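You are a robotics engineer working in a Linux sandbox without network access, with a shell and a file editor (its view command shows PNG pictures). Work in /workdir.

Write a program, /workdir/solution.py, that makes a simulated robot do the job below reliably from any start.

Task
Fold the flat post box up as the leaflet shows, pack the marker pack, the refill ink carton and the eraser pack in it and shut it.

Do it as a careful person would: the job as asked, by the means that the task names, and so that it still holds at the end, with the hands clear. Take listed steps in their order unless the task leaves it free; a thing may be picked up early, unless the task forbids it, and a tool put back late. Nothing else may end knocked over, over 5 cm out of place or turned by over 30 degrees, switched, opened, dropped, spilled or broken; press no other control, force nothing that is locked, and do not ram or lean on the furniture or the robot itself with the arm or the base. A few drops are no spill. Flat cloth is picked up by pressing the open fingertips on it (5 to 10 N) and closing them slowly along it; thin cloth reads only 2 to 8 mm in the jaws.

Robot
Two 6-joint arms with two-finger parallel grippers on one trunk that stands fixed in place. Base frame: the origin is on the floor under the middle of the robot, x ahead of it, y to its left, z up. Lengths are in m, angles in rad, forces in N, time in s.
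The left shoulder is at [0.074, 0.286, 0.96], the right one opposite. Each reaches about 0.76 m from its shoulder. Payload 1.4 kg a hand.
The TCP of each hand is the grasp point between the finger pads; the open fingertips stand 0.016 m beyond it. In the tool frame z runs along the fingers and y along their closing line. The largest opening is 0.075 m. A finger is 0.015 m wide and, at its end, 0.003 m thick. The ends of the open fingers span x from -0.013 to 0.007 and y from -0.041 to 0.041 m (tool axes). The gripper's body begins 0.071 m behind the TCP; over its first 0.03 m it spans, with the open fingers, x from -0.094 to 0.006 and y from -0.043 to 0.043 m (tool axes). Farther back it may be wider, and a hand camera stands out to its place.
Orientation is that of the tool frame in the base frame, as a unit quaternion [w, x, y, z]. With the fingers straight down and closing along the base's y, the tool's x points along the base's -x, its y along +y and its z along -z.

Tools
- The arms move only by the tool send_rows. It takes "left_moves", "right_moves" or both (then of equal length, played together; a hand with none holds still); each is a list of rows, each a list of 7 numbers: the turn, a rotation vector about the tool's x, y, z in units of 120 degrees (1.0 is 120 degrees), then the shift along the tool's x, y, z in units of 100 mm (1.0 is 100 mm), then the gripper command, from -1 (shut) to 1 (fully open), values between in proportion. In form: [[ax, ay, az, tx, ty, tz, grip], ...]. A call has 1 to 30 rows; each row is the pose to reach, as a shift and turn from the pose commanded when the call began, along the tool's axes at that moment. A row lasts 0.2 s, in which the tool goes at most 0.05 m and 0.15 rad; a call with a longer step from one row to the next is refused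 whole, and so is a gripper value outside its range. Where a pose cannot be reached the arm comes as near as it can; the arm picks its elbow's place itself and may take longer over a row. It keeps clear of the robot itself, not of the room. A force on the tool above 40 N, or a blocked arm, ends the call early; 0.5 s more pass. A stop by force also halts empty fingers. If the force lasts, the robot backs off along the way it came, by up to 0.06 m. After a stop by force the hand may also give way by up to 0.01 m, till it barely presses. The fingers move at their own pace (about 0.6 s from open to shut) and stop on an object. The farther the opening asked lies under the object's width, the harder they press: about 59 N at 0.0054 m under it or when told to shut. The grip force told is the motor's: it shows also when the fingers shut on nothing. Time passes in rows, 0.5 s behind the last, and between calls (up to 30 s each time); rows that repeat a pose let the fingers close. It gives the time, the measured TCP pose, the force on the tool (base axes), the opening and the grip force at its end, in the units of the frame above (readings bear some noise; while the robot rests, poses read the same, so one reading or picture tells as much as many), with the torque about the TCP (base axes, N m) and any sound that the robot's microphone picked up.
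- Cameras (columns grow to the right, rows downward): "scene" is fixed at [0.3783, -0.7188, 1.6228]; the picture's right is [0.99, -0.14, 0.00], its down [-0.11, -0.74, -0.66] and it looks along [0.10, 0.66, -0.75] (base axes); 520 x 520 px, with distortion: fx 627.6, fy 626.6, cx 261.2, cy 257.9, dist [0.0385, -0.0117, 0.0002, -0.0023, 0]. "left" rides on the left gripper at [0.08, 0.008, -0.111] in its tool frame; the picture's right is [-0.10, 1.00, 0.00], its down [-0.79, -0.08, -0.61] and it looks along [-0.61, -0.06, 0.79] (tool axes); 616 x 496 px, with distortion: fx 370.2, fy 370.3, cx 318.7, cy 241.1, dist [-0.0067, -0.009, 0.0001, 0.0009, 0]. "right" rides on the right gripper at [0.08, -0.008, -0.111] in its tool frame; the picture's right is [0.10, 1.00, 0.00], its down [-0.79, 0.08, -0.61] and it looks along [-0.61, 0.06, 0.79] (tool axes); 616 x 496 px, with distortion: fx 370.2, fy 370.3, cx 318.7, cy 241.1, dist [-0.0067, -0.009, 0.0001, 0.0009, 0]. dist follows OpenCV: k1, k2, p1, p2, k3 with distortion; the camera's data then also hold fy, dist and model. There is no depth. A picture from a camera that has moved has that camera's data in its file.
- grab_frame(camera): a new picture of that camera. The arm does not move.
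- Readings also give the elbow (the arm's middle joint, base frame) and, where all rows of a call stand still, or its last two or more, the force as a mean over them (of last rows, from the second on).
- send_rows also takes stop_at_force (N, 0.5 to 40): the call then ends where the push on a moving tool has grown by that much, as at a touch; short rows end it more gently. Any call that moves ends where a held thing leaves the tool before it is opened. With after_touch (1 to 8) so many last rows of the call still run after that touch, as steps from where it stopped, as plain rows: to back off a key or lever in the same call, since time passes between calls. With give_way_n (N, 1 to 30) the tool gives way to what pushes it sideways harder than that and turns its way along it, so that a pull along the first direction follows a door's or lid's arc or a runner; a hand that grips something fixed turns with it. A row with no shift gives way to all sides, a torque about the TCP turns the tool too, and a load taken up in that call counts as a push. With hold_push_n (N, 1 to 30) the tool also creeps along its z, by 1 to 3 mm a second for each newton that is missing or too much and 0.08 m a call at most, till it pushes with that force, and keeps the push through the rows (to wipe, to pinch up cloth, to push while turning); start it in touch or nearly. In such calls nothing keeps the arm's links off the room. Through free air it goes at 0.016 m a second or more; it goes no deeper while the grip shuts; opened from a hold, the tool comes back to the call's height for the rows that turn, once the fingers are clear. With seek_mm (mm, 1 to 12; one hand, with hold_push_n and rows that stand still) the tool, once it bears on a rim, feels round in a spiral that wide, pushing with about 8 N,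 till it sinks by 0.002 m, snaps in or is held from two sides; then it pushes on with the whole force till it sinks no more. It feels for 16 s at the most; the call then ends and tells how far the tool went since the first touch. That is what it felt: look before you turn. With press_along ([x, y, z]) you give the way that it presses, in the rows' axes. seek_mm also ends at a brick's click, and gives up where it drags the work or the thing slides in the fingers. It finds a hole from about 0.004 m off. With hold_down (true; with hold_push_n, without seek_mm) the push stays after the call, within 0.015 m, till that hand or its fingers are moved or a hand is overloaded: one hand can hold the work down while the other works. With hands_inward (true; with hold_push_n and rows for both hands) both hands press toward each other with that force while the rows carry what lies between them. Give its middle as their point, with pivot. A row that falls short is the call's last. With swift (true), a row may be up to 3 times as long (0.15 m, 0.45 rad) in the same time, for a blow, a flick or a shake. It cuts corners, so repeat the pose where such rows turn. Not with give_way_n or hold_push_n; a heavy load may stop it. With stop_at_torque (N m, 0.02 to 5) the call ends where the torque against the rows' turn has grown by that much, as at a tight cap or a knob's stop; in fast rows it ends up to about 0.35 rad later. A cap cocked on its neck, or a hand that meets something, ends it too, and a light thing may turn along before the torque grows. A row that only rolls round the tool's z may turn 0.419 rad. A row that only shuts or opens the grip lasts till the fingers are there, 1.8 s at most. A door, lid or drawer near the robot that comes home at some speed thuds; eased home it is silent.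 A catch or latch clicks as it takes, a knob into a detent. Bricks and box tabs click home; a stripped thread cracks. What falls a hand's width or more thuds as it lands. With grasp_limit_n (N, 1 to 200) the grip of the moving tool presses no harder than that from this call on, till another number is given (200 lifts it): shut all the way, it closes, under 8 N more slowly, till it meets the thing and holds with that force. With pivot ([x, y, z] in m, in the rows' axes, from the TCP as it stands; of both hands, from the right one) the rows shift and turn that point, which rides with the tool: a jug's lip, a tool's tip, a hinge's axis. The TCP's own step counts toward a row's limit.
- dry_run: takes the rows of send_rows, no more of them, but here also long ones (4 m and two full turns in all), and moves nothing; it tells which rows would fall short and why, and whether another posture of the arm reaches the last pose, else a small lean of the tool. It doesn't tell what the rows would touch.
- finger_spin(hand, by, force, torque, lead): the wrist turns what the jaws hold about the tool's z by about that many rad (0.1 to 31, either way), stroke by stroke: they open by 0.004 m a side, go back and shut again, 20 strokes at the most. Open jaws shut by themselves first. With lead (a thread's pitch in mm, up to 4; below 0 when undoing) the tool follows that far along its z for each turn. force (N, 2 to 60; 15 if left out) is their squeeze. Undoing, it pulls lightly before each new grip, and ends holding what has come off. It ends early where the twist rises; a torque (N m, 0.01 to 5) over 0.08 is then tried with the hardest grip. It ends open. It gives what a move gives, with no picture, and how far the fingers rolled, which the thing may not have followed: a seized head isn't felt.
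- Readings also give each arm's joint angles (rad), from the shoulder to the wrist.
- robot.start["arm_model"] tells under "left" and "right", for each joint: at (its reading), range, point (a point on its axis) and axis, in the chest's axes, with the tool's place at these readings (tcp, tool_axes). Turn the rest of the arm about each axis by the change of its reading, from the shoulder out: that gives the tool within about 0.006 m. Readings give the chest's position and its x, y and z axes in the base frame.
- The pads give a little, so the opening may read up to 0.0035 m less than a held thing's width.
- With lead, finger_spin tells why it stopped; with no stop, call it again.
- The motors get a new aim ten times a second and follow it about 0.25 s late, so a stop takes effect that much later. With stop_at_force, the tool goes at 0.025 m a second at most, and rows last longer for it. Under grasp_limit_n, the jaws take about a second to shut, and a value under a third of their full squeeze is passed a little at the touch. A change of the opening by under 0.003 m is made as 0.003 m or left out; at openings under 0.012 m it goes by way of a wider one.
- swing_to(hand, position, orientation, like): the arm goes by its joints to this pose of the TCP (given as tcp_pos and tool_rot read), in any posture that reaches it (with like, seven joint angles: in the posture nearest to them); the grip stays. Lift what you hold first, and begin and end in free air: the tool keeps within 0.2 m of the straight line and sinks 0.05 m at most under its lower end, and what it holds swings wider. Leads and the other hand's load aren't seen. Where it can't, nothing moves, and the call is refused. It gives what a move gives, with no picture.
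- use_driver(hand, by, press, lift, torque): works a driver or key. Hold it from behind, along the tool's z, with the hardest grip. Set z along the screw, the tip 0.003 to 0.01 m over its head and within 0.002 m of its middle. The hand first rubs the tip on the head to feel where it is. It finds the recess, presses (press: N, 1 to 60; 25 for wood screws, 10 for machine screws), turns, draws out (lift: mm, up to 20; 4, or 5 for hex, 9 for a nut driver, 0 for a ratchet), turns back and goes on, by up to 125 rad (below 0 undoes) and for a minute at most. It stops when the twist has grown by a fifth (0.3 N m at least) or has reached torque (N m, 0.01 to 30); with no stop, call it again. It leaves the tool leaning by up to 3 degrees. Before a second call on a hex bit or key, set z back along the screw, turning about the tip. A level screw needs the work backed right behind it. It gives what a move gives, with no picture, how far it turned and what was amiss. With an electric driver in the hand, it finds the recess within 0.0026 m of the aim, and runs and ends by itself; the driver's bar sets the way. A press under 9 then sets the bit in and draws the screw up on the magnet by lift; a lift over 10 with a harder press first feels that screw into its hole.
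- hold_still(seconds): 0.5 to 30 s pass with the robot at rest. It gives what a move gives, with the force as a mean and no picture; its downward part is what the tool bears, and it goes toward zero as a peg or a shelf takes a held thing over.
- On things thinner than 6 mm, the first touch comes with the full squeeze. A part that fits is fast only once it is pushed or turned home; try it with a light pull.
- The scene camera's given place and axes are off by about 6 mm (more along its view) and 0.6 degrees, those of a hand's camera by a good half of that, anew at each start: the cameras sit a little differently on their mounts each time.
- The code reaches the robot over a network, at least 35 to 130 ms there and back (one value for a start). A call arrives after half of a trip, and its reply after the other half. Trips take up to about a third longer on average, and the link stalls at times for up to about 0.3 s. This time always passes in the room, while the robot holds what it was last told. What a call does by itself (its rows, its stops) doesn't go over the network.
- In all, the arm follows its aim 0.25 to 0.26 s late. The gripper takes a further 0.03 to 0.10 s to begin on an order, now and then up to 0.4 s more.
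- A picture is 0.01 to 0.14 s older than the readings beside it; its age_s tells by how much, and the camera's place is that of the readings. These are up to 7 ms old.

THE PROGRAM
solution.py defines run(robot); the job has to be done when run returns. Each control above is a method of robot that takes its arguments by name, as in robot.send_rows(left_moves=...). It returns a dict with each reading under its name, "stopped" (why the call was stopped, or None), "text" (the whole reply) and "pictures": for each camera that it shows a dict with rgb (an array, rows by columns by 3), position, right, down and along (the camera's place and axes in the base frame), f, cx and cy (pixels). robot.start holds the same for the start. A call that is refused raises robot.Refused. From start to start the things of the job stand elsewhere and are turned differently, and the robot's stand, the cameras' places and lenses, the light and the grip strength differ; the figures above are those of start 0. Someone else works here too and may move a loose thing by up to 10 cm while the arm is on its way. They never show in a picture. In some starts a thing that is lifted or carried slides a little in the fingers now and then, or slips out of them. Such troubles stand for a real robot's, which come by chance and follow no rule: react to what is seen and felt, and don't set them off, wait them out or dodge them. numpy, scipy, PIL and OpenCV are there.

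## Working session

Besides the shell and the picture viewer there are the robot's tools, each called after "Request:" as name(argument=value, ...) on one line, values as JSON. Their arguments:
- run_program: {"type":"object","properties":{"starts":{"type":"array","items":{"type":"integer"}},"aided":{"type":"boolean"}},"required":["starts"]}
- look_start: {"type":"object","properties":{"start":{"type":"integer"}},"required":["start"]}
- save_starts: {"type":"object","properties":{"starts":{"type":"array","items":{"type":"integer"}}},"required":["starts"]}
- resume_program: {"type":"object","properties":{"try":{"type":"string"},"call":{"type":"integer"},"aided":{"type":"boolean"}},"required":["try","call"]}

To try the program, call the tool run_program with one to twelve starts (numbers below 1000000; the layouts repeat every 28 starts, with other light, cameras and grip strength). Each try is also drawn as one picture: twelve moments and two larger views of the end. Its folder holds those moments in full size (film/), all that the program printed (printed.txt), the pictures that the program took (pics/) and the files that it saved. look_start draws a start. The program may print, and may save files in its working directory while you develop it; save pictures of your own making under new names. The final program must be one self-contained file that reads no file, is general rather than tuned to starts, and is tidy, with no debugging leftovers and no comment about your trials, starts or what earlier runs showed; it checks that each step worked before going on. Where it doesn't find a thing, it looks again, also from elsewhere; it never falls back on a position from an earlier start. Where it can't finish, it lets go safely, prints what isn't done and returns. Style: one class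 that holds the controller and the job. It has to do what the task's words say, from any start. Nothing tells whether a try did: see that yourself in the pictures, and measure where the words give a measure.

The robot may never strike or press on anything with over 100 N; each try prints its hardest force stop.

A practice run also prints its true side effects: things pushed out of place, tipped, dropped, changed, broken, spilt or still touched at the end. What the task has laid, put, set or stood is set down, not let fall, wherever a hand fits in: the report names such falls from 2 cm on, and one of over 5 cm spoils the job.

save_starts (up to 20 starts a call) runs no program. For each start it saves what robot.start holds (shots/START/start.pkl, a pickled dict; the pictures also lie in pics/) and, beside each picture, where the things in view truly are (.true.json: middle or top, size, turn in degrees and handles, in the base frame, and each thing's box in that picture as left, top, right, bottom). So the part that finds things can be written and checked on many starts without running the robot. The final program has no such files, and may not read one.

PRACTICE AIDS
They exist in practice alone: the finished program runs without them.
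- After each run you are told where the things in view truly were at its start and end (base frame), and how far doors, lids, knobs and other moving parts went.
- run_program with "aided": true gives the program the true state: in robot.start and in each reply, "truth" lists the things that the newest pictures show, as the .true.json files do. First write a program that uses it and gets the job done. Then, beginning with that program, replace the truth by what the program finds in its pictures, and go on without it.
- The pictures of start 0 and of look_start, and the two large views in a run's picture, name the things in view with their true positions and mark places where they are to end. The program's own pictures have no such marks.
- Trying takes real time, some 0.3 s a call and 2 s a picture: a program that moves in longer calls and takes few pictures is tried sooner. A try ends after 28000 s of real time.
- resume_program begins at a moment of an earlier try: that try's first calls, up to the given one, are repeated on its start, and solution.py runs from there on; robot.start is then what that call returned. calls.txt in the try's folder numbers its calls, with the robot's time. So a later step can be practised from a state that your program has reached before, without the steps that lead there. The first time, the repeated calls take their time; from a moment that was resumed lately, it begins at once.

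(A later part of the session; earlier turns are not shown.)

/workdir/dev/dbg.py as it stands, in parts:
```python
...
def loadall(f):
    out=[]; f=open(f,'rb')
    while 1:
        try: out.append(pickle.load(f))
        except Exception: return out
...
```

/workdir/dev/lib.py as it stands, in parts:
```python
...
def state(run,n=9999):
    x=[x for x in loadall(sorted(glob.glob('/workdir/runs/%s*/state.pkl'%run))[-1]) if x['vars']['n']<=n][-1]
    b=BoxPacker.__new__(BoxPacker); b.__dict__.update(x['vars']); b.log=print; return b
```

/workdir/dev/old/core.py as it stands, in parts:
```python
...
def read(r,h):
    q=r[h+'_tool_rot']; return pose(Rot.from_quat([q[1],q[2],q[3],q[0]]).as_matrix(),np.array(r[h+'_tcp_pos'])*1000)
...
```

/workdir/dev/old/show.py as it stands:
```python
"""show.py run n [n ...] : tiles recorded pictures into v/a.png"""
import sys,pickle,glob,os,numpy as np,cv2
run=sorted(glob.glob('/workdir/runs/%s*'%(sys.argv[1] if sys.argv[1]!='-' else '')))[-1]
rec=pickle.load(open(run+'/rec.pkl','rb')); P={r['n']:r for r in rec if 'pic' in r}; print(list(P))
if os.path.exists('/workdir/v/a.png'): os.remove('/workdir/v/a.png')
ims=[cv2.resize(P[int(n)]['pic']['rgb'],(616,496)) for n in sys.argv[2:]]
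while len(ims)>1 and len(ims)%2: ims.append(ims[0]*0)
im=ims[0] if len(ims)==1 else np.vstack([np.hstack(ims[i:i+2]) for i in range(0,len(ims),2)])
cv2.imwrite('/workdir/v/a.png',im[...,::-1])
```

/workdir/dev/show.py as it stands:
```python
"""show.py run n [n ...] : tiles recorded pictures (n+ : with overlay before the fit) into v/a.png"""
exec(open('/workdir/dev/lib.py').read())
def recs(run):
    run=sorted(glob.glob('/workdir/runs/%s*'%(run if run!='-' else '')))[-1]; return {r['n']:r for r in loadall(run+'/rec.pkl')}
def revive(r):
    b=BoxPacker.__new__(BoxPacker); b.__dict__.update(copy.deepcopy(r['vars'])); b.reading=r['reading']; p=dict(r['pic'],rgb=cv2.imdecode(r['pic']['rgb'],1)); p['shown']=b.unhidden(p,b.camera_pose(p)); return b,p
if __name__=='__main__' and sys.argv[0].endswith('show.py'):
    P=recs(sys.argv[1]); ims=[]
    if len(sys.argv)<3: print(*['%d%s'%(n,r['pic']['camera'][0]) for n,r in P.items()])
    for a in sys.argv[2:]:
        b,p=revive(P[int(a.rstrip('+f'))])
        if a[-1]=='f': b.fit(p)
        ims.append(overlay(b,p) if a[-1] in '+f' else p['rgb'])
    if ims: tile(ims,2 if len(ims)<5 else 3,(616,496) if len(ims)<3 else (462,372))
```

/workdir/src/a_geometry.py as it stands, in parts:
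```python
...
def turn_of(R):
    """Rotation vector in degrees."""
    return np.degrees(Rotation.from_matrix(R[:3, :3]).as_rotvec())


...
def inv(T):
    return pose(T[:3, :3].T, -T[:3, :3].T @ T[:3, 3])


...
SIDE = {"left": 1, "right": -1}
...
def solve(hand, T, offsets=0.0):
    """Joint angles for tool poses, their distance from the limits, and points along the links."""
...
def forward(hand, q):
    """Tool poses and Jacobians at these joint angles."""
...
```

```bash
cd /workdir && for s in 14 16 17 18 19 20; do echo "=== $s"; n=$(grep -n '== shut' runs/099_start$s/log.txt | head -1 | cut -d: -f1); sed -n "$((n-3)),$((n+32))p" runs/099_start$s/log.txt | cut -c1-210; done
```

```text
=== 14
way lid left [-0.6 -0.  -0.8] [-55.5 -40. ] [ 0.6 -0.3 -0.7]
585 look r 0.68  [ 8. -4. -0.] top=84(79)
589 look l 0.60  [ 7. -5. -0.] 
590 == shut
596 half l [27.3 -4.2 75.6] F [5 2 4] w0/44N r [-64.1 -50.8  42.7] F [-4 -1 15] w10/4N [397. 142. 112.] top=82 inner=97 back=91 rbe=90 lid=52
598 slid l [23.7 -4.9 81. ] F [ 1 -2 -1] w0/44N r [-64.6 -50.8  43. ] F [-4  1 15] w10/4N [397. 142. 112.] lid=50
601 look r 0.65  [ 8. -5. -0.] back=85(90) lid=54(48) flap=53(57)
604 touch r [-20.9   5.6 126. ] F [ 1 -1  4] w55/0N [398. 139. 111.] flap=67
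606 catch r [-30.9   5.1 105.7] F [1 0 3] w55/0N [398. 139. 111.] lid=59 flap=72
609 fence l [99.2 -6.1 11.8] F [ 4 -1 20] w75/0N r [-31.4   5.7 105.1] F [0 0 3] w55/0N [398. 139. 111.] 
619 tuck r [-16.8  14.9  59.6] F [ 0 -5  4] w55/2N [397. 138. 110.] back=86 lid=81 flap=112
621 hop r [-43.5   7.7  73.5] F [ 5 -7 -2] w66/0N [406. 118. 114.] lid=93 flap=87
625 home r [-46.   14.2  47.8] F [ 2 -1  7] w66/0N [406. 118. 114.] lid=96 flap=84
627 REFIND
631 look s 0.80  [ 6.  2. -0.] back=88(88) lid=95 flap=84? lw=92? rw=92?
633 look l 0.81  [ 6.  1. -0.] back=88(88) lid=95(96) flap=84?(84) lw=89(92) rw=92?
633 spot marker l FAILED
633 spot refill l FAILED in [-21.  38.  14.] 0 0
633 spot eraser l FAILED
The box is folded, packed and shut.
=== 16
way lid left [-0.6 -0.  -0.8] [-55.5   0. ] [ 0.6 -0.3 -0.7]
452 look r 0.71  [-10.   2.   1.] 
456 look l 0.59  [-8.  3.  1.] 
457 == shut
467 half l [40.7  8.3 76.7] F [5 4 2] w0/42N r [-49.5   4.8  48.4] F [-3 -3 16] w7/0N [449.  87. 113.] back=91 rbe=90 lid=51
469 slid l [38.  10.  77.7] F [ 3  0 -2] w0/42N r [-50.1   5.3  47.7] F [-1  5 15] w7/0N [449.  87. 113.] 
472 look r 0.59  [-9.  1.  0.] back=85(90) lid=55(50) flap=54(56)
475 touch r [-14.3   3.5 122.9] F [-2  3  3] w55/0N [451.  84. 113.] lid=50 flap=65
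477 catch r [-22.1   4.2 103. ] F [-1  6  2] w55/0N [450.  85. 113.] lid=59 flap=70
480 fence l [110.5  10.   11.5] F [ 4 -1 20] w75/0N r [-21.6   4.  103. ] F [-1  2  2] w55/0N [450.  84. 113.] 
491 tuck r [-8.5  6.6 60.2] F [-2 -3 -2] w56/1N [449.  83. 112.] back=86 lid=82 flap=108
493 hop r [-55.   -2.2  75.7] F [ 2 -6 -1] w66/0N [450.  81. 112.] lid=93 flap=87
497 home r [-57.9   6.6  46.3] F [0 3 6] w66/0N [450.  81. 112.] lid=96 flap=84
499 REFIND
503 look s 0.72  [-8.  5.  1.] back=87 lid=98 flap=84? lw=92? rw=92?
505 look l 0.82  [-9.  5.  0.] back=87(88) lid=95(96) flap=80?(84) lw=90(94) rw=92?
505 spot marker l FAILED
505 spot refill l FAILED
505 spot eraser l FAILED
The box is folded, packed and shut.
=== 17
way lid right [-0.6 -0.  -0.8] [-55.5 -40. ] [ 0.6  0.3 -0.7]
517 look l 0.74  [-1. -2.  0.] rw=110(94)
522 look r 0.51  [-3.  3.  0.] rw=110(94)
523 == shut
533 half r [29.  -4.2 78. ] F [ 3 -2  4] w0/44N l [-53.5 -35.7  54.8] F [-5  1 15] w8/0N [380. 315. -99.] back=90 lid=55 rbe=90
535 slid r [27.5 -7.5 78.2] F [15 -5  2] w0/44N l [-53.6 -35.9  55. ] F [-3  2 13] w8/0N [380. 315. -99.] 
538 look l 0.60  [-7.  5. -0.] lid=45(54) flap=57?(55) rw=110(94)
541 touch l [-17.6  -9.  125.2] F [0 0 2] w55/0N [381. 315. -99.] flap=55
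543 catch l [-25.   -9.9 106.3] F [ 2 -3  3] w55/0N [381. 315. -99.] lid=60 flap=61
  ## 545 ['stopped in row 16 (right hand): the arm was blocked (hand on something outside); the commanded pose is now the']
546 fence r [104.7  -6.4  13.9] F [1 0 0] w74/0N l [-23.7  -9.6 106.1] F [0 0 0] w55/0N [381. 317. -99.] flap=64
  ## 547 ['stopped in row 11 (right hand): the arm was blocked (hand on something outside); the commanded pose is now the']
548 tuck l [-22.   -9.   93.9] F [0 1 0] w55/0N [381. 317. -99.] back=88 lid=66 flap=69
550 hop l [-44.   -7.3  72.9] F [ 2 -1  1] w66/0N [ 383.  330. -100.] lbe=90 back=90 lid=73 flap=46
552 home l [-44.8  -6.6  53.2] F [-1  3 14] w66/0N [ 384.  330. -100.] back=88 lid=90 flap=9
554 REFIND
559 look s 0.67  [-2. -3. -0.] back=50(52) lid=45(54) flap=48?(32) lw=92? rw=94(94)
561 look l 0.80  [-0. -6. -1.] back=53(52) lid=53(54) flap=35(32) lw=92? rw=93(94)
carry to [ 410.  231. -113.] left 16 0 
563 look l 0.61  [-0. -5. -1.] lw=96?(95)
567 look l 0.61  [-2. -8. -2.] lw=96?(95)
way lid right [-0.6 -0.  -0.8] [-55.5 -40. ] [ 0.6  0.3 -0.7]
569 look l 0.64  [-2. -6. -2.] lw=92(95)
575 == shut
584 half r [25.4 -1.2 81.7] F [ 2 -1  2] w0/43N l [-50.6 -30.9  54.6] F [-7  3 14] w8/0N [ 410.  237. -112.] back=83 lid=64 flap=39
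586 slid r [30.4 -3.5 80.2] F [5 0 0] w0/44N l [-50.9 -31.5  54.8] F [-4  1 14] w8/0N [ 410.  237. -112.] 
589 look l 0.64  [-4. -4. -1.] flap=33?(39)
592 touch l [-16.5   2.8 120.2] F [ 0 -3  3] w55/0N [ 410.  237. -112.] flap=45
594 catch l [-17.5   3.4 105.4] F [-1  1  4] w55/0N [ 410.  237. -112.] lid=69 flap=47
597 fence r [112.3  -4.4   7.8] F [ 6  0 21] w74/0N l [-17.4   3.2 105. ] F [0 0 2] w55/0N [ 410.  237. -112.] 
606 tuck l [-18.6   3.2  63.3] F [-3 -3 14] w55/1N [ 410.  237. -112.] back=87 lid=87 flap=40
608 hop l [-52.2   4.2  73.8] F [ 3 -5  1] w66/0N [ 410.  237. -112.] back=88 lid=79 flap=26
610 home l [-52.9   4.   53.5] F [ 1 -2 13] w66/0N [ 410.  237. -112.] lid=91 flap=-8
612 REFIND
617 look s 0.76  [ 5.  5. -1.] back=52(52) lid=53(55) flap=49?(2) lw=92? rw=92?
619 look l 0.64  [-1. -6. -0.] back=51(37) lid=57(68) flap=57?(10) lw=92?(93) rw=85(92)
=== 18
way lid left [-0.6 -0.  -0.8] [-55.5 -40. ] [ 0.6 -0.5 -0.6]
425 look r 0.83  [-5. -2. -0.] 
429 look l 0.49  [-8. -1. -1.] 
430 == shut
438 half l [37.2  7.6 76.7] F [4 2 5] w0/42N r [-61.3 -43.6  43.4] F [-5 -4 14] w9/4N [460.  34. 125.] back=91 lid=45
440 slid l [37.   7.9 78. ] F [5 1 3] w0/41N r [-62.4 -43.6  43. ] F [-4 -3 13] w9/4N [460.  34. 125.] 
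443 look r 0.47  [-7.  1. -0.] lid=38(31) flap=54?(-34)
446 touch r [ 11.4  -4.  150.4] F [-2 -1  4] w55/0N [463.  29. 124.] lid=30 flap=-106
448 catch r [ 4.5 21.2 90.1] F [ 1 -1  3] w55/0N [462.  29. 125.] lid=38 flap=-61
451 fence l [112.    6.6  11.4] F [ 6  3 20] w74/0N r [ 3.9 20.9 90.3] F [ 0 -1  2] w55/1N [462.  29. 124.] 
465 tuck r [30.4 25.9 66.3] F [-3  1 12] w56/5N [462.  28. 124.] back=75 lid=59 flap=-106
467 hop r [ 2.5 18.3 72.5] F [2 3 0] w66/1N [486.   8. 119.] back=90 lid=47 flap=-101
471 home r [ 8.5 18.5 59.6] F [-2  6 23] w67/5N [486.   8. 119.] back=83 lid=66 flap=-104
  ## 473 ['stopped in row 8 (right hand): the held thing left the tool; the commanded pose is now the measured one']
474 REFIND
478 look s 0.67  [-6.  1. -0.] back=50 lid=34 flap=48?(-54) lw=92? rw=82
480 look l 0.65  [-8. -2.  0.] back=110(50) lid=71(34) flap=80?(-54) lw=92?(92) rw=92?(92)
way lid left [-0.6 -0.  -0.8] [-55.5 -40. ] [ 0.6 -0.5 -0.6]
483 look r 0.68  [-7. -3.  0.] back=108(50) lid=72(34) flap=95(-54) lw=92? rw=93?(92)
487 look l 0.57  [-6. 12. -3.] back=108(66) lid=72(41) flap=95(-54) lw=92?(92) rw=93?(92)
488 == shut
497 half l [30.3  0.5 64.9] F [4 0 4] w0/44N r [-53.9 -36.7  50.7] F [-3  1 17] w8/0N [475.  16. 113.] rbe=100 back=91 flap=-54
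499 slid l [31.3  0.3 66.7] F [3 1 3] w0/43N r [-55.  -36.8  50.7] F [-2  3 17] w8/0N [475.  16. 113.] rbe=94 lid=64
502 look r 0.74  [-12.   9.  -2.] flap=87(-67) lw=92? rw=93?
505 touch r [-13.3   3.   86.7] F [ 1 -1  4] w55/0N [476.  15. 113.] lid=76 flap=-50
507 catch r [ -8.4   9.5 100.7] F [ 0  0 -3] w55/0N [476.  15. 113.] lid=70 flap=-45
510 fence l [116.7   7.1  10.9] F [ 5  2 18] w75/0N r [ -7.5   9.7 101.9] F [-1  1 -2] w55/0N [476.  15. 113.] 
520 tuck r [19.6 13.1 63.1] F [ 1 -2  3] w55/0N [476.  15. 113.] lid=90 flap=-52
522 hop r [-38.6   1.7  79.5] F [ 2  1 -1] w66/0N [476.  15. 113.] lid=77 flap=-57
526 home r [-39.3   5.6  48.9] F [1 0 6] w66/0N [476.  15. 113.] back=88 lid=95 flap=-65
528 REFIND
532 look s 0.73  [-4.  3. -0.] back=52 lid=31 flap=16 lw=92? rw=92
534 look l 0.65  [-3.  2. -0.] back=56(50) lid=35(53) flap=72(-56) lw=86(92) rw=92(92)
way lid left [-0.6 -0.  -0.8] [-55.5 -40. ] [ 0.6 -0.5 -0.6]
537 look r 0.53  [-4.  1. -0.] lid=35(52) flap=72(-56) lw=86(92)
541 look l 0.61  [-13.  -2.   0.] back=56(45) lid=35(52) flap=72(-56)
=== 19
carry to [414.  88. 104.] left 16 0 
way lid left [-0.6 -0.  -0.8] [-55.5 -40. ] [ 0.6 -0.3 -0.7]
473 look l 0.58  [-3. -1.  0.] 
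474 == shut
484 half l [36.7  4.1 77.1] F [2 4 4] w0/46N r [-54.6 -42.9  51.2] F [-5  2 17] w7/0N [418.  88. 105.] back=91 rbe=91 lid=44
486 slid l [34.5  5.1 80.4] F [ 3 -1 -1] w0/45N r [-54.6 -42.9  51.2] F [-4  4 18] w7/0N [418.  88. 105.] 
489 look r 0.00 FAILED [-6. 70.  4.] back=85(59) lid=56(19) flap=60?(54)
490 REFIND
493 look s 0.53  [-13.  63.   0.] back=50? lid=48?(20) flap=40?(53) lw=92?(94) rw=87
495 look l 0.41  [-11.  55.  -0.] back=94(49) lid=65(20) flap=60(53) lw=84(94) rw=92?(93)
way lid left [-0.6 -0.  -0.8] [-55.5 -40. ] [ 0.6 -0.3 -0.7]
498 look r 0.00 FAILED [-11.  55.   0.] back=94(47) lid=65(20) flap=60(53) rw=92?(93)
498 REFIND
500 look s 0.68  [-1.  2.  0.] lid=49(20) flap=45?(53) lw=89(94) rw=94
502 look l 0.59  [-2.  0.  0.] flap=51(53)
way lid left [-0.6 -0.  -0.8] [-55.5  40. ] [ 0.6 -0.3 -0.7]
509 look l 0.46  [ -2. -13.   0.] back=44(68) lid=24(31) flap=51(58)
510 == shut
519 half l [40.5 10.5 62.4] F [22 -1 15] w0/38N r [-55.5  36.3  52. ] F [-8  2 18] w7/0N [422.  15.  99.] rbe=102 lbe=102 lid=56
521 slid l [39.9  9.  66.1] F [ 9 -2  2] w0/38N r [-55.1  36.4  52.1] F [-6  0 17] w7/0N [422.  15.  99.] 
524 look r 0.00 FAILED [-32.  48. -12.] back=85(66) lid=69(23) flap=51?(38)
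525 REFIND
528 look s 0.49  [-37.  49. -13.] back=104 lid=82 flap=80? lw=92? rw=92?
530 look l 0.00 FAILED [-38.  51. -14.] back=104(50) lid=81(29) flap=80?(45) lw=92?(94) rw=92?(93)
533 look r 0.56  [-1. -0.  0.] back=97(50) lid=82(29) flap=80?(45) lw=80(94) rw=92?(93)
way lid left [-0.6 -0.  -0.8] [-55.5  40. ] [ 0.7 -0.  -0.7]
535 look r 0.54  [-1. -2.  0.] back=96(50) lid=81(29) flap=80(45) lw=80(94) rw=92?
539 look l 0.59  [-6. 17.  0.] back=96(67) lid=81(34) flap=79(45) lw=80(94) rw=92?(93)
540 == shut
549 half l [60.2  2.8 49.9] F [17  1 12] w0/45N r [-55.6  42.1  50.7] F [-3  0 15] w7/0N [451. -49. 111.] rbe=99 lbe=99 lid=32 flap=45
551 slid l [61.7  2.  50.7] F [12  3  8] w0/45N r [-55.5  41.7  50.9] F [-1  3 15] w7/0N [451. -49. 111.] 
554 look r 0.00 FAILED [-23.  49.  -6.] back=85(69) lid=98(20) flap=79?(34) rw=92?(93)
555 REFIND
558 look s 0.50  [-23.  33.  -0.] back=84? lid=42? flap=91 lw=92? rw=94
560 look r 0.73  [-2.  0.  0.] back=49(50) lid=30(28) flap=43(45) lw=96(94) rw=92(93)
way lid left [-0.6  0.  -0.8] [-55.5  40. ] [ 0.6 -0.3 -0.7]
=== 20
way lid left [-0.6 -0.  -0.8] [-55.5 -40. ] [ 0.7 -0.  -0.7]
484 look r 0.60  [-2. -5. -0.] rw=110(95)
488 look l 0.47  [ -2. -11.   1.] rw=110(95)
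489 == shut
499 half l [23.9  3.5 75.5] F [5 0 2] w0/38N r [-59.1 -34.7  51.9] F [-4  2 16] w6/0N [325.  61.  86.] back=91 lid=55
501 slid l [19.3  4.1 81.5] F [ 2  1 -2] w0/39N r [-59.7 -35.4  51.9] F [-3  0 16] w6/0N [325.  61.  86.] lid=53
504 look r 0.70  [-3. -9. -0.] back=85(90) lid=57(52) flap=58(56) rw=110(95)
507 touch r [-31.1   1.9 113.9] F [0 0 4] w55/0N [325.  59.  86.] flap=63
509 catch r [-35.1   3.4 103.9] F [-2  2  2] w55/0N [325.  59.  86.] lid=59
512 fence l [97.3  3.8 11.7] F [ 4  0 19] w75/0N r [-34.6   3.9 103.3] F [-1  1  3] w55/0N [325.  58.  86.] flap=66
522 tuck r [-26.4   6.9  59.2] F [-2 -1  6] w55/0N [325.  57.  85.] lbe=89 back=86 lid=81 flap=93 rbe=89
524 hop r [-66.2   1.7  73.7] F [ 2 -1 -2] w66/0N [325.  56.  85.] lid=94 flap=86
528 home r [-72.4   6.2  45.8] F [-1  0  5] w66/0N [325.  56.  85.] lid=96 flap=84
530 REFIND
534 look s 0.68  [0. 1. 1.] back=89 lid=100 flap=84? lw=92? rw=92?
536 look l 0.72  [-2. -2. -0.] back=87(88) lid=95(96) flap=84?(84) lw=95(93) rw=92?
536 spot marker l FAILED
536 spot refill l FAILED
536 spot eraser l FAILED
The box is folded, packed and shut.
```

```bash
cd /workdir && python dev/show.py 099_start16 467 469 472+ 475 477 480 491 493 497 && cp v/a.png v/b.png && python dev/show.py 099_start18 429+ 438 440 443+ 446 448 465 478+ 480+
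```

```text
(no output)
```

View /workdir/v/b.png

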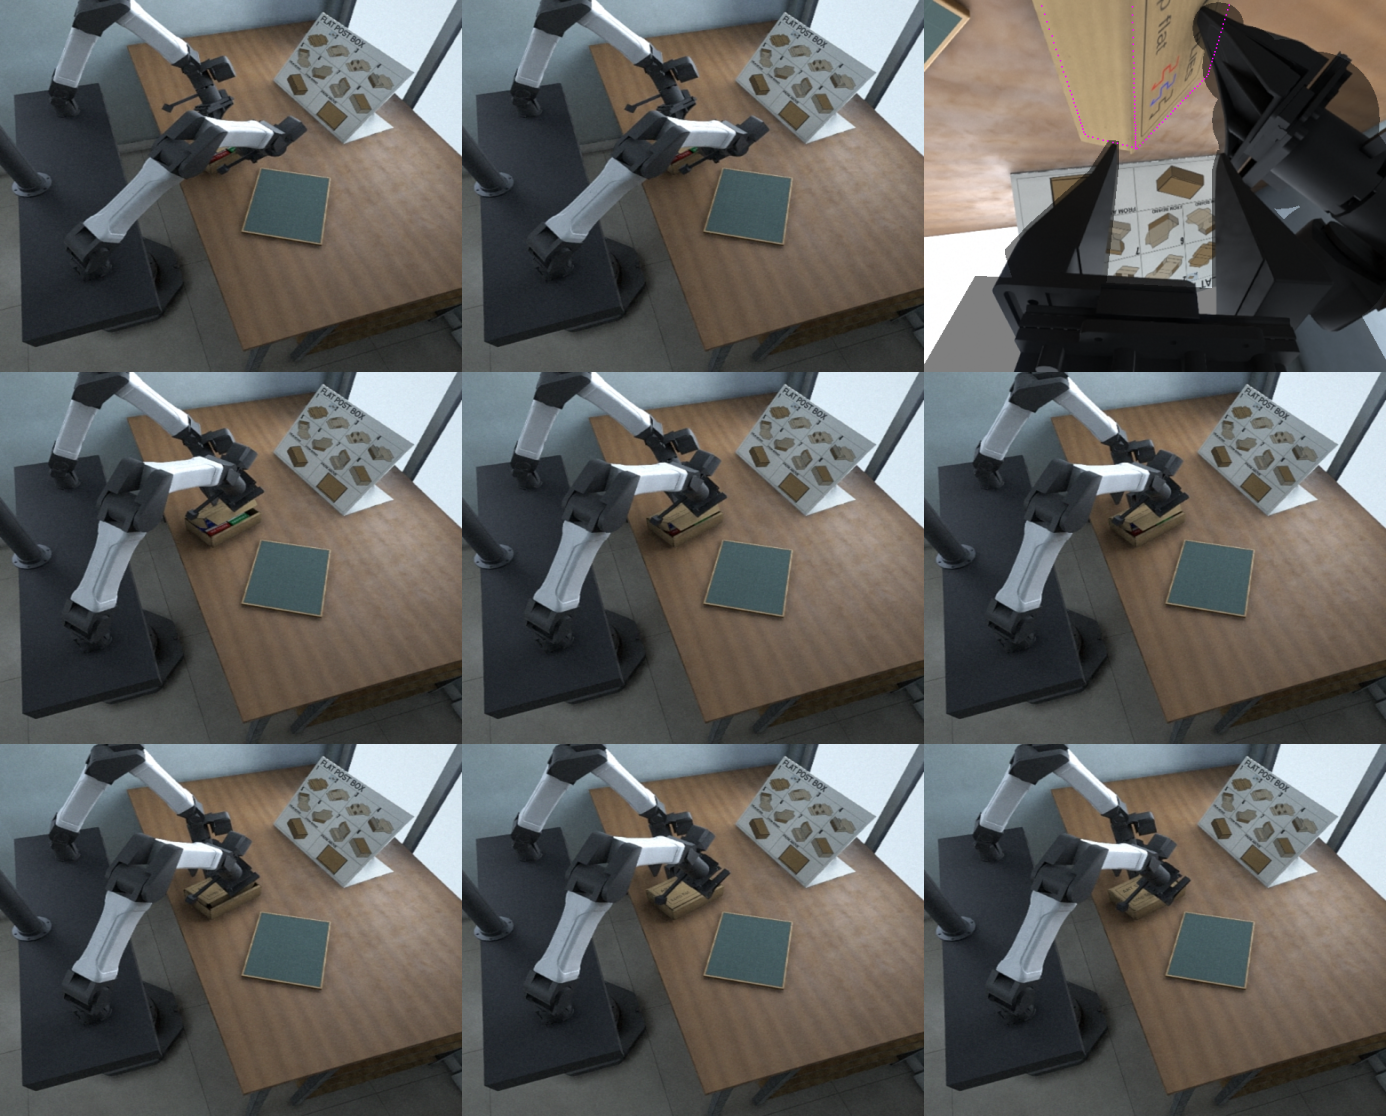

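View /workdir/v/a.png

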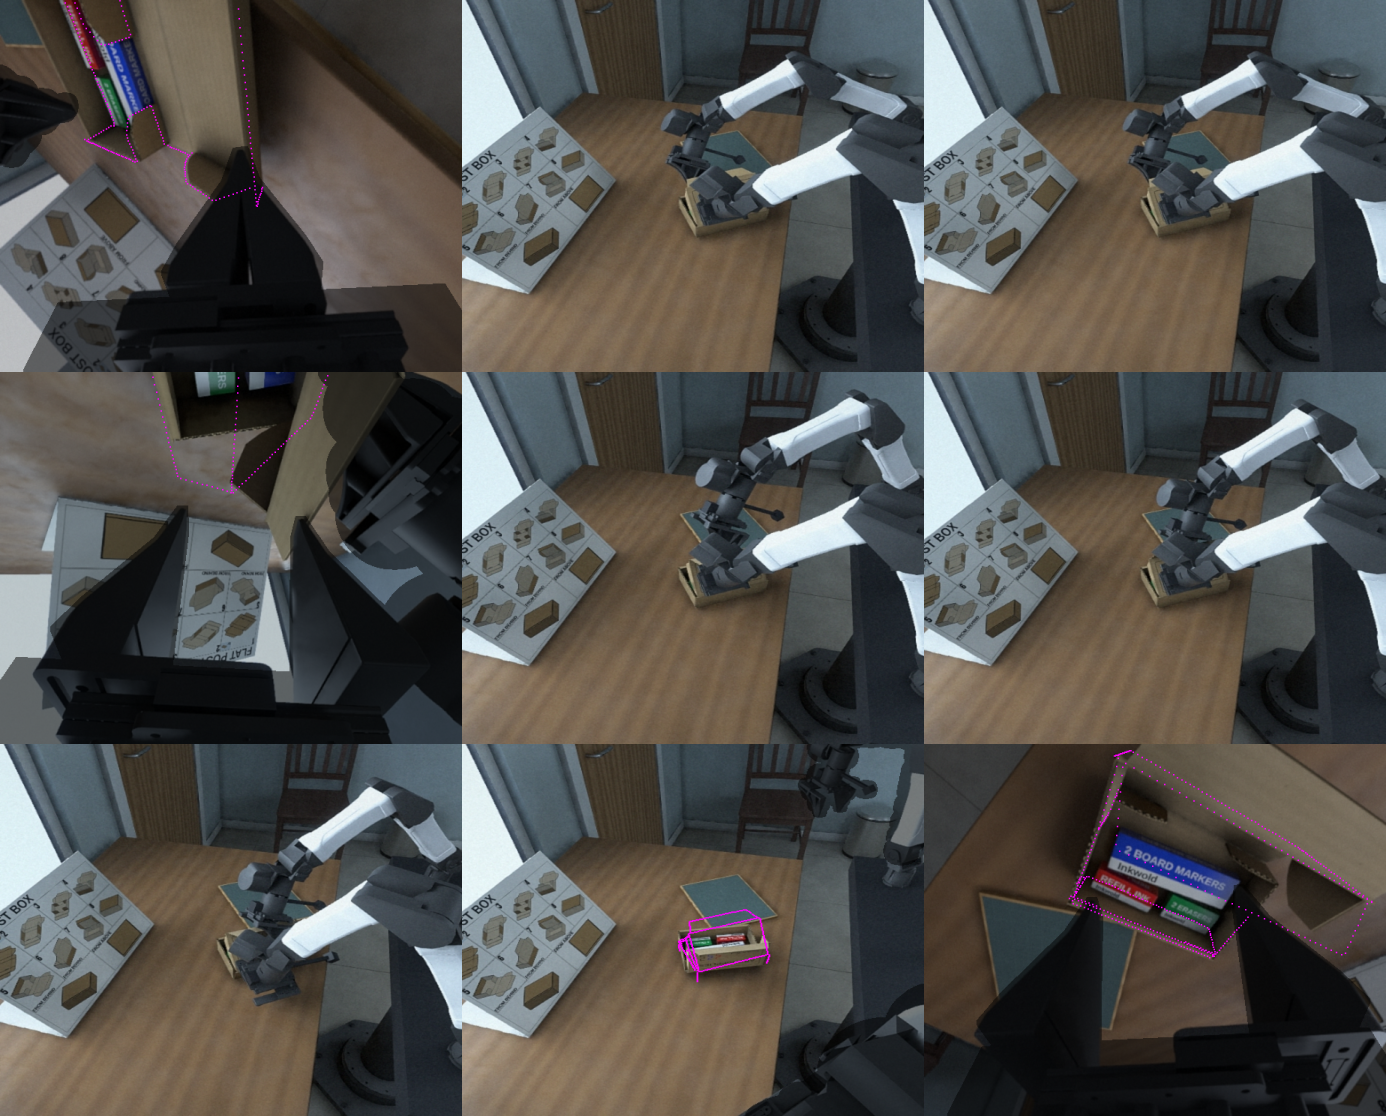

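```bash
cd /workdir && sed -n '543,548p' runs/099_start17/calls.txt | cut -c1-400; grep -c blocked runs/09[6-9]*/log.txt; grep -h -B1 blocked runs/099*/log.txt | cut -c1-200
cat > /tmp/t.py <<'E'
exec(open('/workdir/dev/lib.py').read())
np.set_printoptions(precision=3,suppress=True,linewidth=200)
rows=[]
for run in sorted(glob.glob('/workdir/runs/099*')):
    S=loadall(run+'/state.pkl')
    for x in S:
        for h in SIDE:
            v=x['vars']; q=x['q'][h]; qc=solve(h,v['sent'][h])[0]; d=qc-q
            rows.append((run[-2:],v['n'],h,d,q,np.linalg.norm((v['sent'][h]-forward(h,q)[0])[:3,3]),np.linalg.norm(turn_of(inv(v['sent'][h])@forward(h,q)[0])),v['effort'][h][1:4]))
D=np.array([r[3] for r in rows])
print('max',D.max(0),'min',D.min(0))
for j in range(6):
    i=np.abs(D[:,j]).argmax(); print(j,rows[i])
print(max(r[5] for r in rows),max(r[6] for r in rows))
for r in rows:
    if r[0]=='17' and (542<=r[1]<=549 or 195<=r[1]<=199 or 595<=r[1]<=598) and r[2]=='right': print(r)
E
python /tmp/t.py
```

```text
543 1293.4 s grab_frame
544 1296.5 s send_rows
545 1300.8 s send_rows
546 1300.9 s grab_frame
547 1304.4 s send_rows
548 1304.5 s grab_frame
runs/096_start10/log.txt:0
runs/096_start24/log.txt:5
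runs/096_start6/log.txt:0
runs/096_start9/log.txt:0
runs/097_start10/log.txt:0
runs/097_start11/log.txt:0
runs/097_start12/log.txt:0
runs/097_start24/log.txt:2
runs/098_start12/log.txt:0
runs/098_start13/log.txt:0
runs/098_start14/log.txt:0
runs/098_start15/log.txt:0
runs/098_start16/log.txt:1
runs/098_start24/log.txt:1
runs/099_start14/log.txt:0
runs/099_start16/log.txt:0
runs/099_start17/log.txt:3
runs/099_start18/log.txt:0
runs/099_start19/log.txt:0
runs/099_start20/log.txt:0
195 == front
  ## 197 ['stopped in row 8 (right hand): the arm was blocked (hand on something outside); the commanded pose is now the ']
--
543 catch l [-25.   -9.9 106.3] F [ 2 -3  3] w55/0N [381. 315. -99.] lid=60 flap=61
  ## 545 ['stopped in row 16 (right hand): the arm was blocked (hand on something outside); the commanded pose is now the']
546 fence r [104.7  -6.4  13.9] F [1 0 0] w74/0N l [-23.7  -9.6 106.1] F [0 0 0] w55/0N [381. 317. -99.] flap=64
  ## 547 ['stopped in row 11 (right hand): the arm was blocked (hand on something outside); the commanded pose is now the']
max [0.105 0.186 0.186 0.277 0.209 0.132] min [-0.058 -0.076 -0.159 -0.212 -0.261 -0.098]
0 ('14', 99, 'right', array([ 0.105,  0.045,  0.02 , -0.057, -0.227,  0.056]), array([0.853, 1.22 , 0.785, 1.066, 1.419, 0.178]), np.float64(90.50145424602664), np.float64(13.743156807869324), array([-10.163,  17.226, -10.09 ]))
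1 ('17', 208, 'right', array([-0.005,  0.186,  0.093,  0.144,  0.026,  0.029]), array([ 1.131,  1.169,  1.061,  0.202,  1.196, -1.304]), np.float64(190.7536070223875), np.float64(24.929260185510557), array([  0.,   0., -22.]))
2 ('14', 33, 'left', array([-0.058, -0.076,  0.186, -0.113, -0.122, -0.037]), array([-0.808,  0.194,  1.497,  1.321,  1.695,  0.016]), np.float64(31.175527309016537), np.float64(6.640689647928982), array([0., 0., 0.]))
3 ('17', 681, 'left', array([-0.013, -0.046, -0.159,  0.277,  0.027,  0.003]), array([-0.829,  0.185,  1.812,  0.909,  1.6  , -0.056]), np.float64(59.693830176885186), np.float64(4.571657533439824), array([0., 0., 0.]))
4 ('18', 274, 'left', array([ 0.087,  0.03 ,  0.039,  0.024, -0.261,  0.048]), array([ 0.01 ,  1.005,  1.234,  0.965,  1.424, -0.375]), np.float64(84.65591614090653), np.float64(15.812293502102209), array([ -4.345, -19.522,  -4.962]))
5 ('19', 127, 'left', array([ 0.007, -0.001,  0.001, -0.016, -0.047,  0.132]), array([0.236, 0.653, 1.738, 0.726, 1.606, 1.398]), np.float64(14.765476778324725), np.float64(7.7127583313682635), array([0., 0., 0.]))
194.5436822270165 26.199836982399376
('17', 195, 'right', array([ 0.001,  0.182,  0.084,  0.158,  0.059, -0.036]), array([1.11 , 1.145, 1.122, 0.246, 1.625, 1.789]), np.float64(187.24378294483657), np.float64(24.791901860320458), array([  0.,   0., -22.]))
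('17', 196, 'right', array([ 0.001,  0.182,  0.084,  0.16 ,  0.059, -0.036]), array([1.11 , 1.145, 1.122, 0.244, 1.625, 1.789]), np.float64(187.71402493197726), np.float64(24.904975552308837), array([  0.,   0., -22.]))
('17', 197, 'right', array([ 0., -0., -0.,  0.,  0.,  0.]), array([1.108, 1.133, 1.107, 0.236, 1.627, 1.787]), np.float64(0.0), np.float64(0.0), array([0., 0., 0.]))
('17', 199, 'right', array([-0.007,  0.168,  0.095,  0.128,  0.043, -0.048]), array([1.115, 1.148, 1.127, 0.213, 1.621, 1.782]), np.float64(179.2285473598793), np.float64(22.920756116984606), array([  0.,   0., -22.]))
('17', 542, 'right', array([ 0.005,  0.028,  0.003, -0.006,  0.006,  0.008]), array([ 1.115,  1.122,  0.829,  0.518,  1.351, -1.78 ]), np.float64(18.67197344229206), np.float64(1.5236587555981194), array([ 0.22 ,  1.37 , -2.808]))
('17', 544, 'right', array([-0.003, -0.003,  0.007, -0.   ,  0.015, -0.004]), array([ 1.089,  0.93 ,  1.157,  0.675,  1.428, -1.838]), np.float64(4.234573019588096), np.float64(0.9170564384078571), array([0., 0., 0.]))
('17', 545, 'right', array([-0., -0., -0.,  0., -0., -0.]), array([ 1.11 ,  1.127,  0.955,  0.675,  1.464, -1.815]), np.float64(0.0), np.float64(0.0), array([0., 0., 0.]))
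('17', 547, 'right', array([-0., -0., -0.,  0., -0., -0.]), array([ 1.115,  1.126,  0.962,  0.667,  1.485, -1.812]), np.float64(0.0), np.float64(0.0), array([0., 0., 0.]))
('17', 549, 'right', array([-0.007,  0.126,  0.076,  0.067, -0.037,  0.022]), array([ 1.122,  1.138,  0.969,  0.656,  1.492, -1.806]), np.float64(120.80622483953626), np.float64(15.756799925067714), array([  0.,   0., -18.]))
('17', 595, 'right', array([-0.003,  0.012,  0.01 ,  0.005,  0.012, -0.005]), array([ 1.03 ,  0.682,  1.593,  0.457,  1.48 , -1.681]), np.float64(11.784380817792409), np.float64(1.7257495008761439), array([0., 0., 0.]))
('17', 596, 'right', array([ 0.002,  0.115,  0.051, -0.013, -0.052,  0.013]), array([ 1.047,  0.885,  1.459,  0.412,  1.501, -1.662]), np.float64(83.80702550024296), np.float64(9.343990316114247), array([  1.375,   3.327, -18.   ]))
('17', 598, 'right', array([ 0.   ,  0.129,  0.071,  0.024, -0.045,  0.021]), array([ 1.045,  0.887,  1.461,  0.414,  1.506, -1.658]), np.float64(105.88040091226102), np.float64(13.234457904910842), array([  0.344,   0.832, -18.   ]))
```

```bash
cd /workdir && grep -h -o "the arm was blocked ([^)]*)" runs/*/log.txt | sort | uniq -c; grep -B2 -A1 "arm was blocked" runs/09[4-8]*/log.txt | cut -c1-230 | head -60; python dev/show.py 099_start17 196 198 546 548; ls runs/099_start17 runs/099_start17/pics | head -30
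```

```text
      2 the arm was blocked (arm near the robot's body)
     24 the arm was blocked (hand on something outside)
      1 the arm was blocked (hand on the other arm)
runs/095_start3/log.txt-  ## 69 ['stopped in row 12 (left hand): the force on the tool passed its limit at 40 N (the readings are from after the']
runs/095_start3/log.txt-70 rock l [ 17.7 118.1  12.8] F [ 1 -1  2] w44/0N [424.  56.  65.] 
runs/095_start3/log.txt:  ## 71 ['stopped in row 13 (right hand): the arm was blocked (hand on something outside); the commanded pose is now the']
runs/095_start3/log.txt-72 look l 0.86  [-3.  9.  0.] 
--
runs/095_start5/log.txt-104 rock r [ -25.2 -109.8   10.9] F [ 9 -7  9] w45/5N [373. 163.  11.] rs=6
runs/095_start5/log.txt-106 prise r [ -17.9 -112.3   29.2] F [ -2 -10  -4] w44/4N [362. 171.   5.] rs=23
runs/095_start5/log.txt:  ## 108 ['stopped in row 2 (right hand): the arm was blocked; the commanded pose is now the measured one']
runs/095_start5/log.txt-109 bend r [ 34.5 -68.4  57. ] F [1 1 0] w38/0N [363. 171.   6.] rs=8
--
runs/096_start24/log.txt-carry to [ 420.  213. -108.] left 16 0 
runs/096_start24/log.txt-way front left [ 0.2 -0.  -1. ] [ 15 -92] [-0.6  0.  -0.8]
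runs/096_start24/log.txt:  ## 181 ['stopped in row 19 (right hand): the arm was blocked; the commanded pose is now the measured one']
runs/096_start24/log.txt-183 look l 0.65  [-7. -4. -0.] 
--
runs/096_start24/log.txt-189 rock l [-132.9  -33.     7.5] F [-12   0   8] w44/4N [ 422.  221. -109.] front=2
runs/096_start24/log.txt-191 prise l [-90.4 -21.9  88.8] F [-7  7 -2] w44/0N [ 423.  218. -111.] front=48 top=11 inner=10 rfe=87
runs/096_start24/log.txt:  ## 192 ['stopped in row 6 (right hand): the arm was blocked; the commanded pose is now the measured one']
runs/096_start24/log.txt-194 look l 0.81  [-4. -2.  0.] top=9?(0) inner=-6?(0)
runs/096_start24/log.txt-way front left [ 0.6  0.4 -0.7] [ 15 -92] [-0.6  0.  -0.8]
runs/096_start24/log.txt-198 look r 0.73  [-5. -1. -1.] top=10?(0) inner=-7?(0)
runs/096_start24/log.txt:  ## 200 ['stopped in row 18 (right hand): the arm was blocked; the commanded pose is now the measured one']
runs/096_start24/log.txt-202 look l 0.77  [-6. -4. -0.] top=7?(0) inner=-6?(0)
--
runs/096_start24/log.txt-454 == eraser pack
runs/096_start24/log.txt-456 spot eraser r [118.  24.  -9.]
runs/096_start24/log.txt:  ## 457 ['stopped in row 5 (right hand): the arm was blocked (hand on something outside); the commanded pose is now the ']
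runs/096_start24/log.txt-  ## 458 ['stopped in row 7 (right hand): the force on the tool passed its limit at 40 N (the readings are from after the']
--
runs/096_start24/log.txt-540 == eraser pack
runs/096_start24/log.txt-542 spot eraser r [120.  29. -10.]
runs/096_start24/log.txt:  ## 543 ['stopped in row 6 (right hand): the arm was blocked (hand on something outside); the commanded pose is now the ']
runs/096_start24/log.txt-  ## 544 ['stopped in row 5 (right hand): the force on the tool passed its limit at 40 N (the readings are from after the']
--
runs/097_start24/log.txt-573 roll r [-56.5  -3.8  45.2] F [ 1 -4 22] w33/7N [407. 251.  11.] ls=91 top=82 rs=92 inner=21 rfe=109
runs/097_start24/log.txt-575 squeeze r [-60.5   1.   54.4] F [3 1 8] w0/46N [409. 252.  11.] top=90 inner=12 rfe=103
runs/097_start24/log.txt:  ## 576 ['stopped in row 12 (left hand): the arm was blocked (hand on something outside); the commanded pose is now the ']
runs/097_start24/log.txt-576 REFIND
--
runs/097_start24/log.txt-609 roll r [-56.8  -4.3  43.7] F [ 2 -4 21] w33/7N [410. 253.  12.] ls=91 top=77 rs=92 inner=29 rfe=108
runs/097_start24/log.txt-611 squeeze r [-61.2  14.   56.3] F [4 2 6] w0/40N [412. 254.  12.] front=88 top=86 inner=14 rfe=106
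runs/097_start24/log.txt:  ## 612 ['right hand out of reach, approached as far as the arm can: row 12 (row 12: the arm would meet the other arm; s', 'stopped in row 12 (left hand): the arm was blocked (hand on something outside); 
runs/097_start24/log.txt-612 REFIND
--
runs/098_start16/log.txt-317 seat r [-52.9  49.9  38.2] F [-6  2 18] w5/54N l [-53.1 -30.9  46.4] F [-1  0  1] w13/0N [ 410.  155. -161.] 
runs/098_start16/log.txt-  ## 318 ['stopped in row 2 (right hand): the held thing left the tool; the commanded pose is now the measured one']
runs/098_start16/log.txt:  ## 320 ['stopped in row 11 (right hand): the arm was blocked; the commanded pose is now the measured one']
runs/098_start16/log.txt-  ## 321 ['stopped in row 5 (right hand): the held thing left the tool; the commanded pose is now the measured one']
--
runs/098_start24/log.txt-way back left [-0.2  0.  -1. ] [-15  92] [ 0.6  0.  -0.8]
runs/098_start24/log.txt-304 look r 0.69  [-4.  1. -1.] lbe=92(78)
runs/098_start24/log.txt:  ## 306 ['stopped in row 19 (right hand): the arm was blocked; the commanded pose is now the measured one']
runs/098_start24/log.txt-308 look l 0.69  [-4. -2. -0.] lbe=92(78)
runs/099_start17:
calls.txt
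film
film.png
log.txt
pics
printed.txt
rec.pkl
solution.py
state.pkl

runs/099_start17/pics:
000_left.json
000_left.png
000_right.json
000_right.png
000_scene.json
000_scene.png
004_scene.json
004_scene.png
008_scene.json
008_scene.png
009_scene.json
009_scene.png
010_left.json
010_left.png
011_right.json
011_right.png
012_left.json
012_left.pngTraceback (most recent call last):
  File "/workdir/dev/show.py", line 11, in <module>
    b,p=revive(P[int(a.rstrip('+f'))])
               ~^^^^^^^^^^^^^^^^^^^^^
KeyError: 196
```

View /workdir/v/a.png

```text
The path /workdir/v/a.png does not exist. Please provide a valid path.
```

```bash
cd /workdir && for d in runs/09[2-9]*; do n=$(grep -c '== shut' $d/log.txt); [ $n -gt 0 ] && echo "$d $n $(tail -1 $d/log.txt | cut -c1-30) | $(grep -A9 -m1 '== shut' $d/log.txt | grep -E ' (half|slid|look|touch|catch|tuck) ' | sed -E 's/ F \[[^]]*\]//g; s/ w[0-9]+\/[0-9]+N//g; s/ +/ /g; s/\[ ?[0-9]{3}\. [^]]*\]//; s/(half|slid) (. \[[^]]*\]) . \[[^]]*\]/\1 \2/; s/^[0-9]+ //; s/\.[0-9]//g' | tr '\n' '|' | cut -c1-330)"; done
```

```text
runs/095_start0 1 The box is folded, packed and  | half l [23 -0. 73]  back=90 lbe=90 rbe=90 lid=56|slid l [21 1 77]  lid=53|look r 05 [ 6. -10. -0.] lid=58(53) flap=57(56) rbe=83(90)|touch r [-33 -5 115]  lid=55 flap=66|catch r [-36 -4 106]  lid=60 flap=69|tuck r [-24 -3 56]  back=86 lid=84 lw=93 flap=108|
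runs/095_start21 1 The box is folded, packed and  | half l [31 3 75. ]  inner=92 top=88 back=90 rbe=90 lbe=90 lid=54|slid l [25 3 81]  lid=51|look r 00 [ 1. -3. 0.] back=85(90) lid=55(49) flap=55(57)|touch r [-21 11 125]  flap=66|catch r [-27 11 109]  lid=59 flap=70|tuck r [-18 16 56]  back=87 lw=94 rw=88 lid=86 flap=101|
runs/095_start3 4 Stopped: lost sight of the box | half l [41 1 76]  top=76 inner=103 back=90 lbe=90 rbe=90 lid=46 flap=56|slid l [42 2 78]  lid=44|look r 00 FAILED [-47. 48. -3.] top=84(76) inner=96(103) back=85(64) lid=57(21) flap=54?(48)|touch r [ 46 21 114]  back=62 lbe=87 rbe=88 lid=19 flap=48|catch r [ 43 25 100]  lid=21|tuck r [72 38 58]  back=46 lid=21 flap=43|
runs/095_start5 1 The box is folded, packed and  | half l [29 13 76. ]  top=82 inner=97 back=90 rbe=90 lbe=90 lid=53|slid l [26 15 81]  lid=50|look r 05 [-10. -7. 0.] flap=56(56) rbe=81(90)|touch r [-24 22 122]  lid=52 flap=69|catch r [-32 21 106]  lid=58 flap=72|tuck r [-23 28 57]  back=87 lid=86 lw=93 flap=99|
runs/096_start6 1 The box is folded, packed and  | half l [38 -4 75]  top=85 inner=94 back=90 lbe=90 rbe=90 lid=45|slid l [32. -4 83]  lid=43|look r 07 [2. 3. 0.] back=84(90) lid=52(41) flap=50?(56) lbe=85(90) rw=98(92)|touch r [ -8. -15 131]  lid=45 flap=75|catch r [-22 -16 107]  lid=56 flap=77|tuck r [-19 -13 54]  back=87 lid=85 flap=97 rw=91|
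runs/096_start9 1 The box is folded, packed and  | half l [30 3 75]  back=90 rbe=90 lbe=90 lid=53|slid l [26 4 80]  |look r 02 [-4. -7. -1.] back=85(90) flap=55?(56)|touch r [-20 4 124]  flap=59|catch r [-30 3 104]  lid=60 flap=64|tuck r [-24 5 55]  back=87 lid=85 flap=94|
runs/097_start10 2 The box is folded, packed and  | half l [36 -0 75]  back=91 top=90 lbe=90 inner=89 rbe=90 lid=39 flap=57|slid l [35 0 80. ]  lid=37|look r 00 FAILED [-0. 2. -1.] top=84(90) inner=96(89) back=85(90) lid=54(35) flap=55?(57) rbe=84(90)|look s 00 [ 3. -1. -0.] back=47 lid=40 flap=61?(57) lw=96 rw=90?|look l 04 [ 4. -2. -0.] inner=95(89) back=28(47) lid=59(19) flap=
runs/097_start11 1 The box is folded, packed and  | half l [29 7 78]  rbe=90 back=90 lbe=90 lid=47|slid l [28 7 81]  |look r 04 [-1. -8. -0.] back=85(90) lid=52(46) flap=57(56) rbe=83(90)|touch r [-20 15 128]  flap=69|catch r [-30 14 106]  lid=57 flap=76|tuck r [-15 19 60]  back=86 rw=93 lid=80 flap=113|
runs/097_start12 2 Stopped: found no place where  | half l [128 5 77]  inner=94 top=86 back=14 lbe=78 lid=68|slid l [124 8 79]  lid=70|look r 00 FAILED [-63. 84. -4.] back=85(12) lid=59(65) flap=55?(58) lbe=86(77) rw=110(96)|look s 06 [-7. 6. 2.] back=46 lid=11 flap=41 lw=89 rw=100|look r 03 [-7. 5. 1.] back=8(7) lid=50(47) flap=53(58) lbe=86(77)|look r 07 [-7. 5. 1.] lbe=86(77)|
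runs/098_start12 1 The box is folded, packed and  | half l [35 11 76]  back=91 lid=48|slid l [32 11 80]  |look r 03 [-7. 3. 1.] flap=50(57)|touch r [-17 21 124]  flap=67|catch r [-23 23. 102]  lid=56 flap=78|tuck r [-17. 25 53]  back=87 lbe=90 lid=86 flap=98|
runs/098_start13 2 The box is folded, packed and  | half l [32 6 77]  back=91 rbe=91 lid=46|slid l [30 7 82]  lid=43|look r 00 FAILED [-7. 3. -1.] back=85(90) lid=55(41) flap=56?(56)|look s 00 [-4. 20. -0.] back=68 lid=3 flap=45? lw=92? rw=92?|look l 08 [-2. -3. 0.] back=49(48) lid=46(23) flap=97(56) lw=92?(95) rw=92?(93)|look r 07 [-2. -4. 0.] back=49(43) lid=46(21) lw=92?(95) r
runs/098_start15 6 The box is folded, packed and  | half l [82 19 75]  back=33 rbe=91 lid=80 lbe=93 top=84 inner=95|slid l [80 20 80]  |look r 00 FAILED [-34. 71. 1.] back=85(25) lid=56(64) flap=56?(63) rw=112(93)|look s 03 [-27. 72. 2.] back=50? lid=54?(47) flap=63?(63) lw=92?(94) rw=92?(93)|look l 00 FAILED [-25. 71. 4.] back=48?(13) lid=59?(47) flap=68?(63) lw=92?(94) rw=92?(9
runs/098_start16 3 Stopped: found no place where  | half l [73 31 74]  inner=89 top=90 back=4 rbe=122 lbe=63 lid=121 lw=63 rw=131|slid l [72 32 76]  |look r 00 FAILED [-33. 33. 14.] top=84(90) inner=96(89) back=85(5) lid=60(120) flap=54?(57) lbe=84(64) rbe=90(122) rw=93(131)|look s 03 [-14. 18. 4.] back=7 lid=73 flap=52?(57) lw=79 rw=89|look l 06 [-10. 6. 1.] top=84(90) inner=96(
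runs/098_start24 1 The box is folded, packed and  | half r [35 -2 76]  lbe=90 back=90 lid=47 rbe=90|slid r [33 -3 79]  |look l 08 [-3. -2. -0.] flap=53(57)|touch l [-14 -10 127]  flap=67|catch l [-21 -10 107]  lid=57 flap=77|tuck l [-13 -12 57]  back=86 lid=83 flap=111|
runs/099_start14 1 The box is folded, packed and  | half l [27 -4 75]  top=82 inner=97 back=91 rbe=90 lid=52|slid l [23 -4 81. ]  lid=50|look r 05 [ 8. -5. -0.] back=85(90) lid=54(48) flap=53(57)|touch r [-20 5 126. ]  flap=67|catch r [-30 5 105]  lid=59 flap=72|tuck r [-16 14 59]  back=86 lid=81 flap=112|
runs/099_start16 1 The box is folded, packed and  | half l [40 8 76]  back=91 rbe=90 lid=51|slid l [38. 10. 77]  |look r 09 [-9. 1. 0.] back=85(90) lid=55(50) flap=54(56)|touch r [-14 3 122]  lid=50 flap=65|catch r [-22 4 103. ]  lid=59 flap=70|tuck r [-8 6 60]  back=86 lid=82 flap=108|
runs/099_start17 3 Stopped: found no place where  | half r [29. -4 78. ]  back=90 lid=55 rbe=90|slid r [27 -7 78]  |look l 00 [-7. 5. -0.] lid=45(54) flap=57?(55) rw=110(94)|touch l [-17 -9. 125]  flap=55|catch l [-25. -9 106]  lid=60 flap=61|tuck l [-22. -9. 93]  back=88 lid=66 flap=69|
runs/099_start18 6 Stopped: the lid does not stay | half l [37 7 76]  back=91 lid=45|slid l [37. 7 78. ]  |look r 07 [-7. 1. -0.] lid=38(31) flap=54?(-34)|touch r [ 11 -4. 150]  lid=30 flap=-106|catch r [ 4 21 90]  lid=38 flap=-61|tuck r [30 25 66]  back=75 lid=59 flap=-106|
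runs/099_start19 4 The box is folded, packed and  | half l [36 4 77]  back=91 rbe=91 lid=44|slid l [34 5 80]  |look r 00 FAILED [-6. 70. 4.] back=85(59) lid=56(19) flap=60?(54)|look s 03 [-13. 63. 0.] back=50? lid=48?(20) flap=40?(53) lw=92?(94) rw=87|look l 01 [-11. 55. -0.] back=94(49) lid=65(20) flap=60(53) lw=84(94) rw=92?(93)|look r 00 FAILED [-11. 55. 0.] back=94(47) lid=65
runs/099_start20 1 The box is folded, packed and  | half l [23 3 75]  back=91 lid=55|slid l [19 4 81]  lid=53|look r 00 [-3. -9. -0.] back=85(90) lid=57(52) flap=58(56) rw=110(95)|touch r [-31 1 113]  flap=63|catch r [-35 3 103]  lid=59|tuck r [-26 6 59]  lbe=89 back=86 lid=81 flap=93 rbe=89|
```

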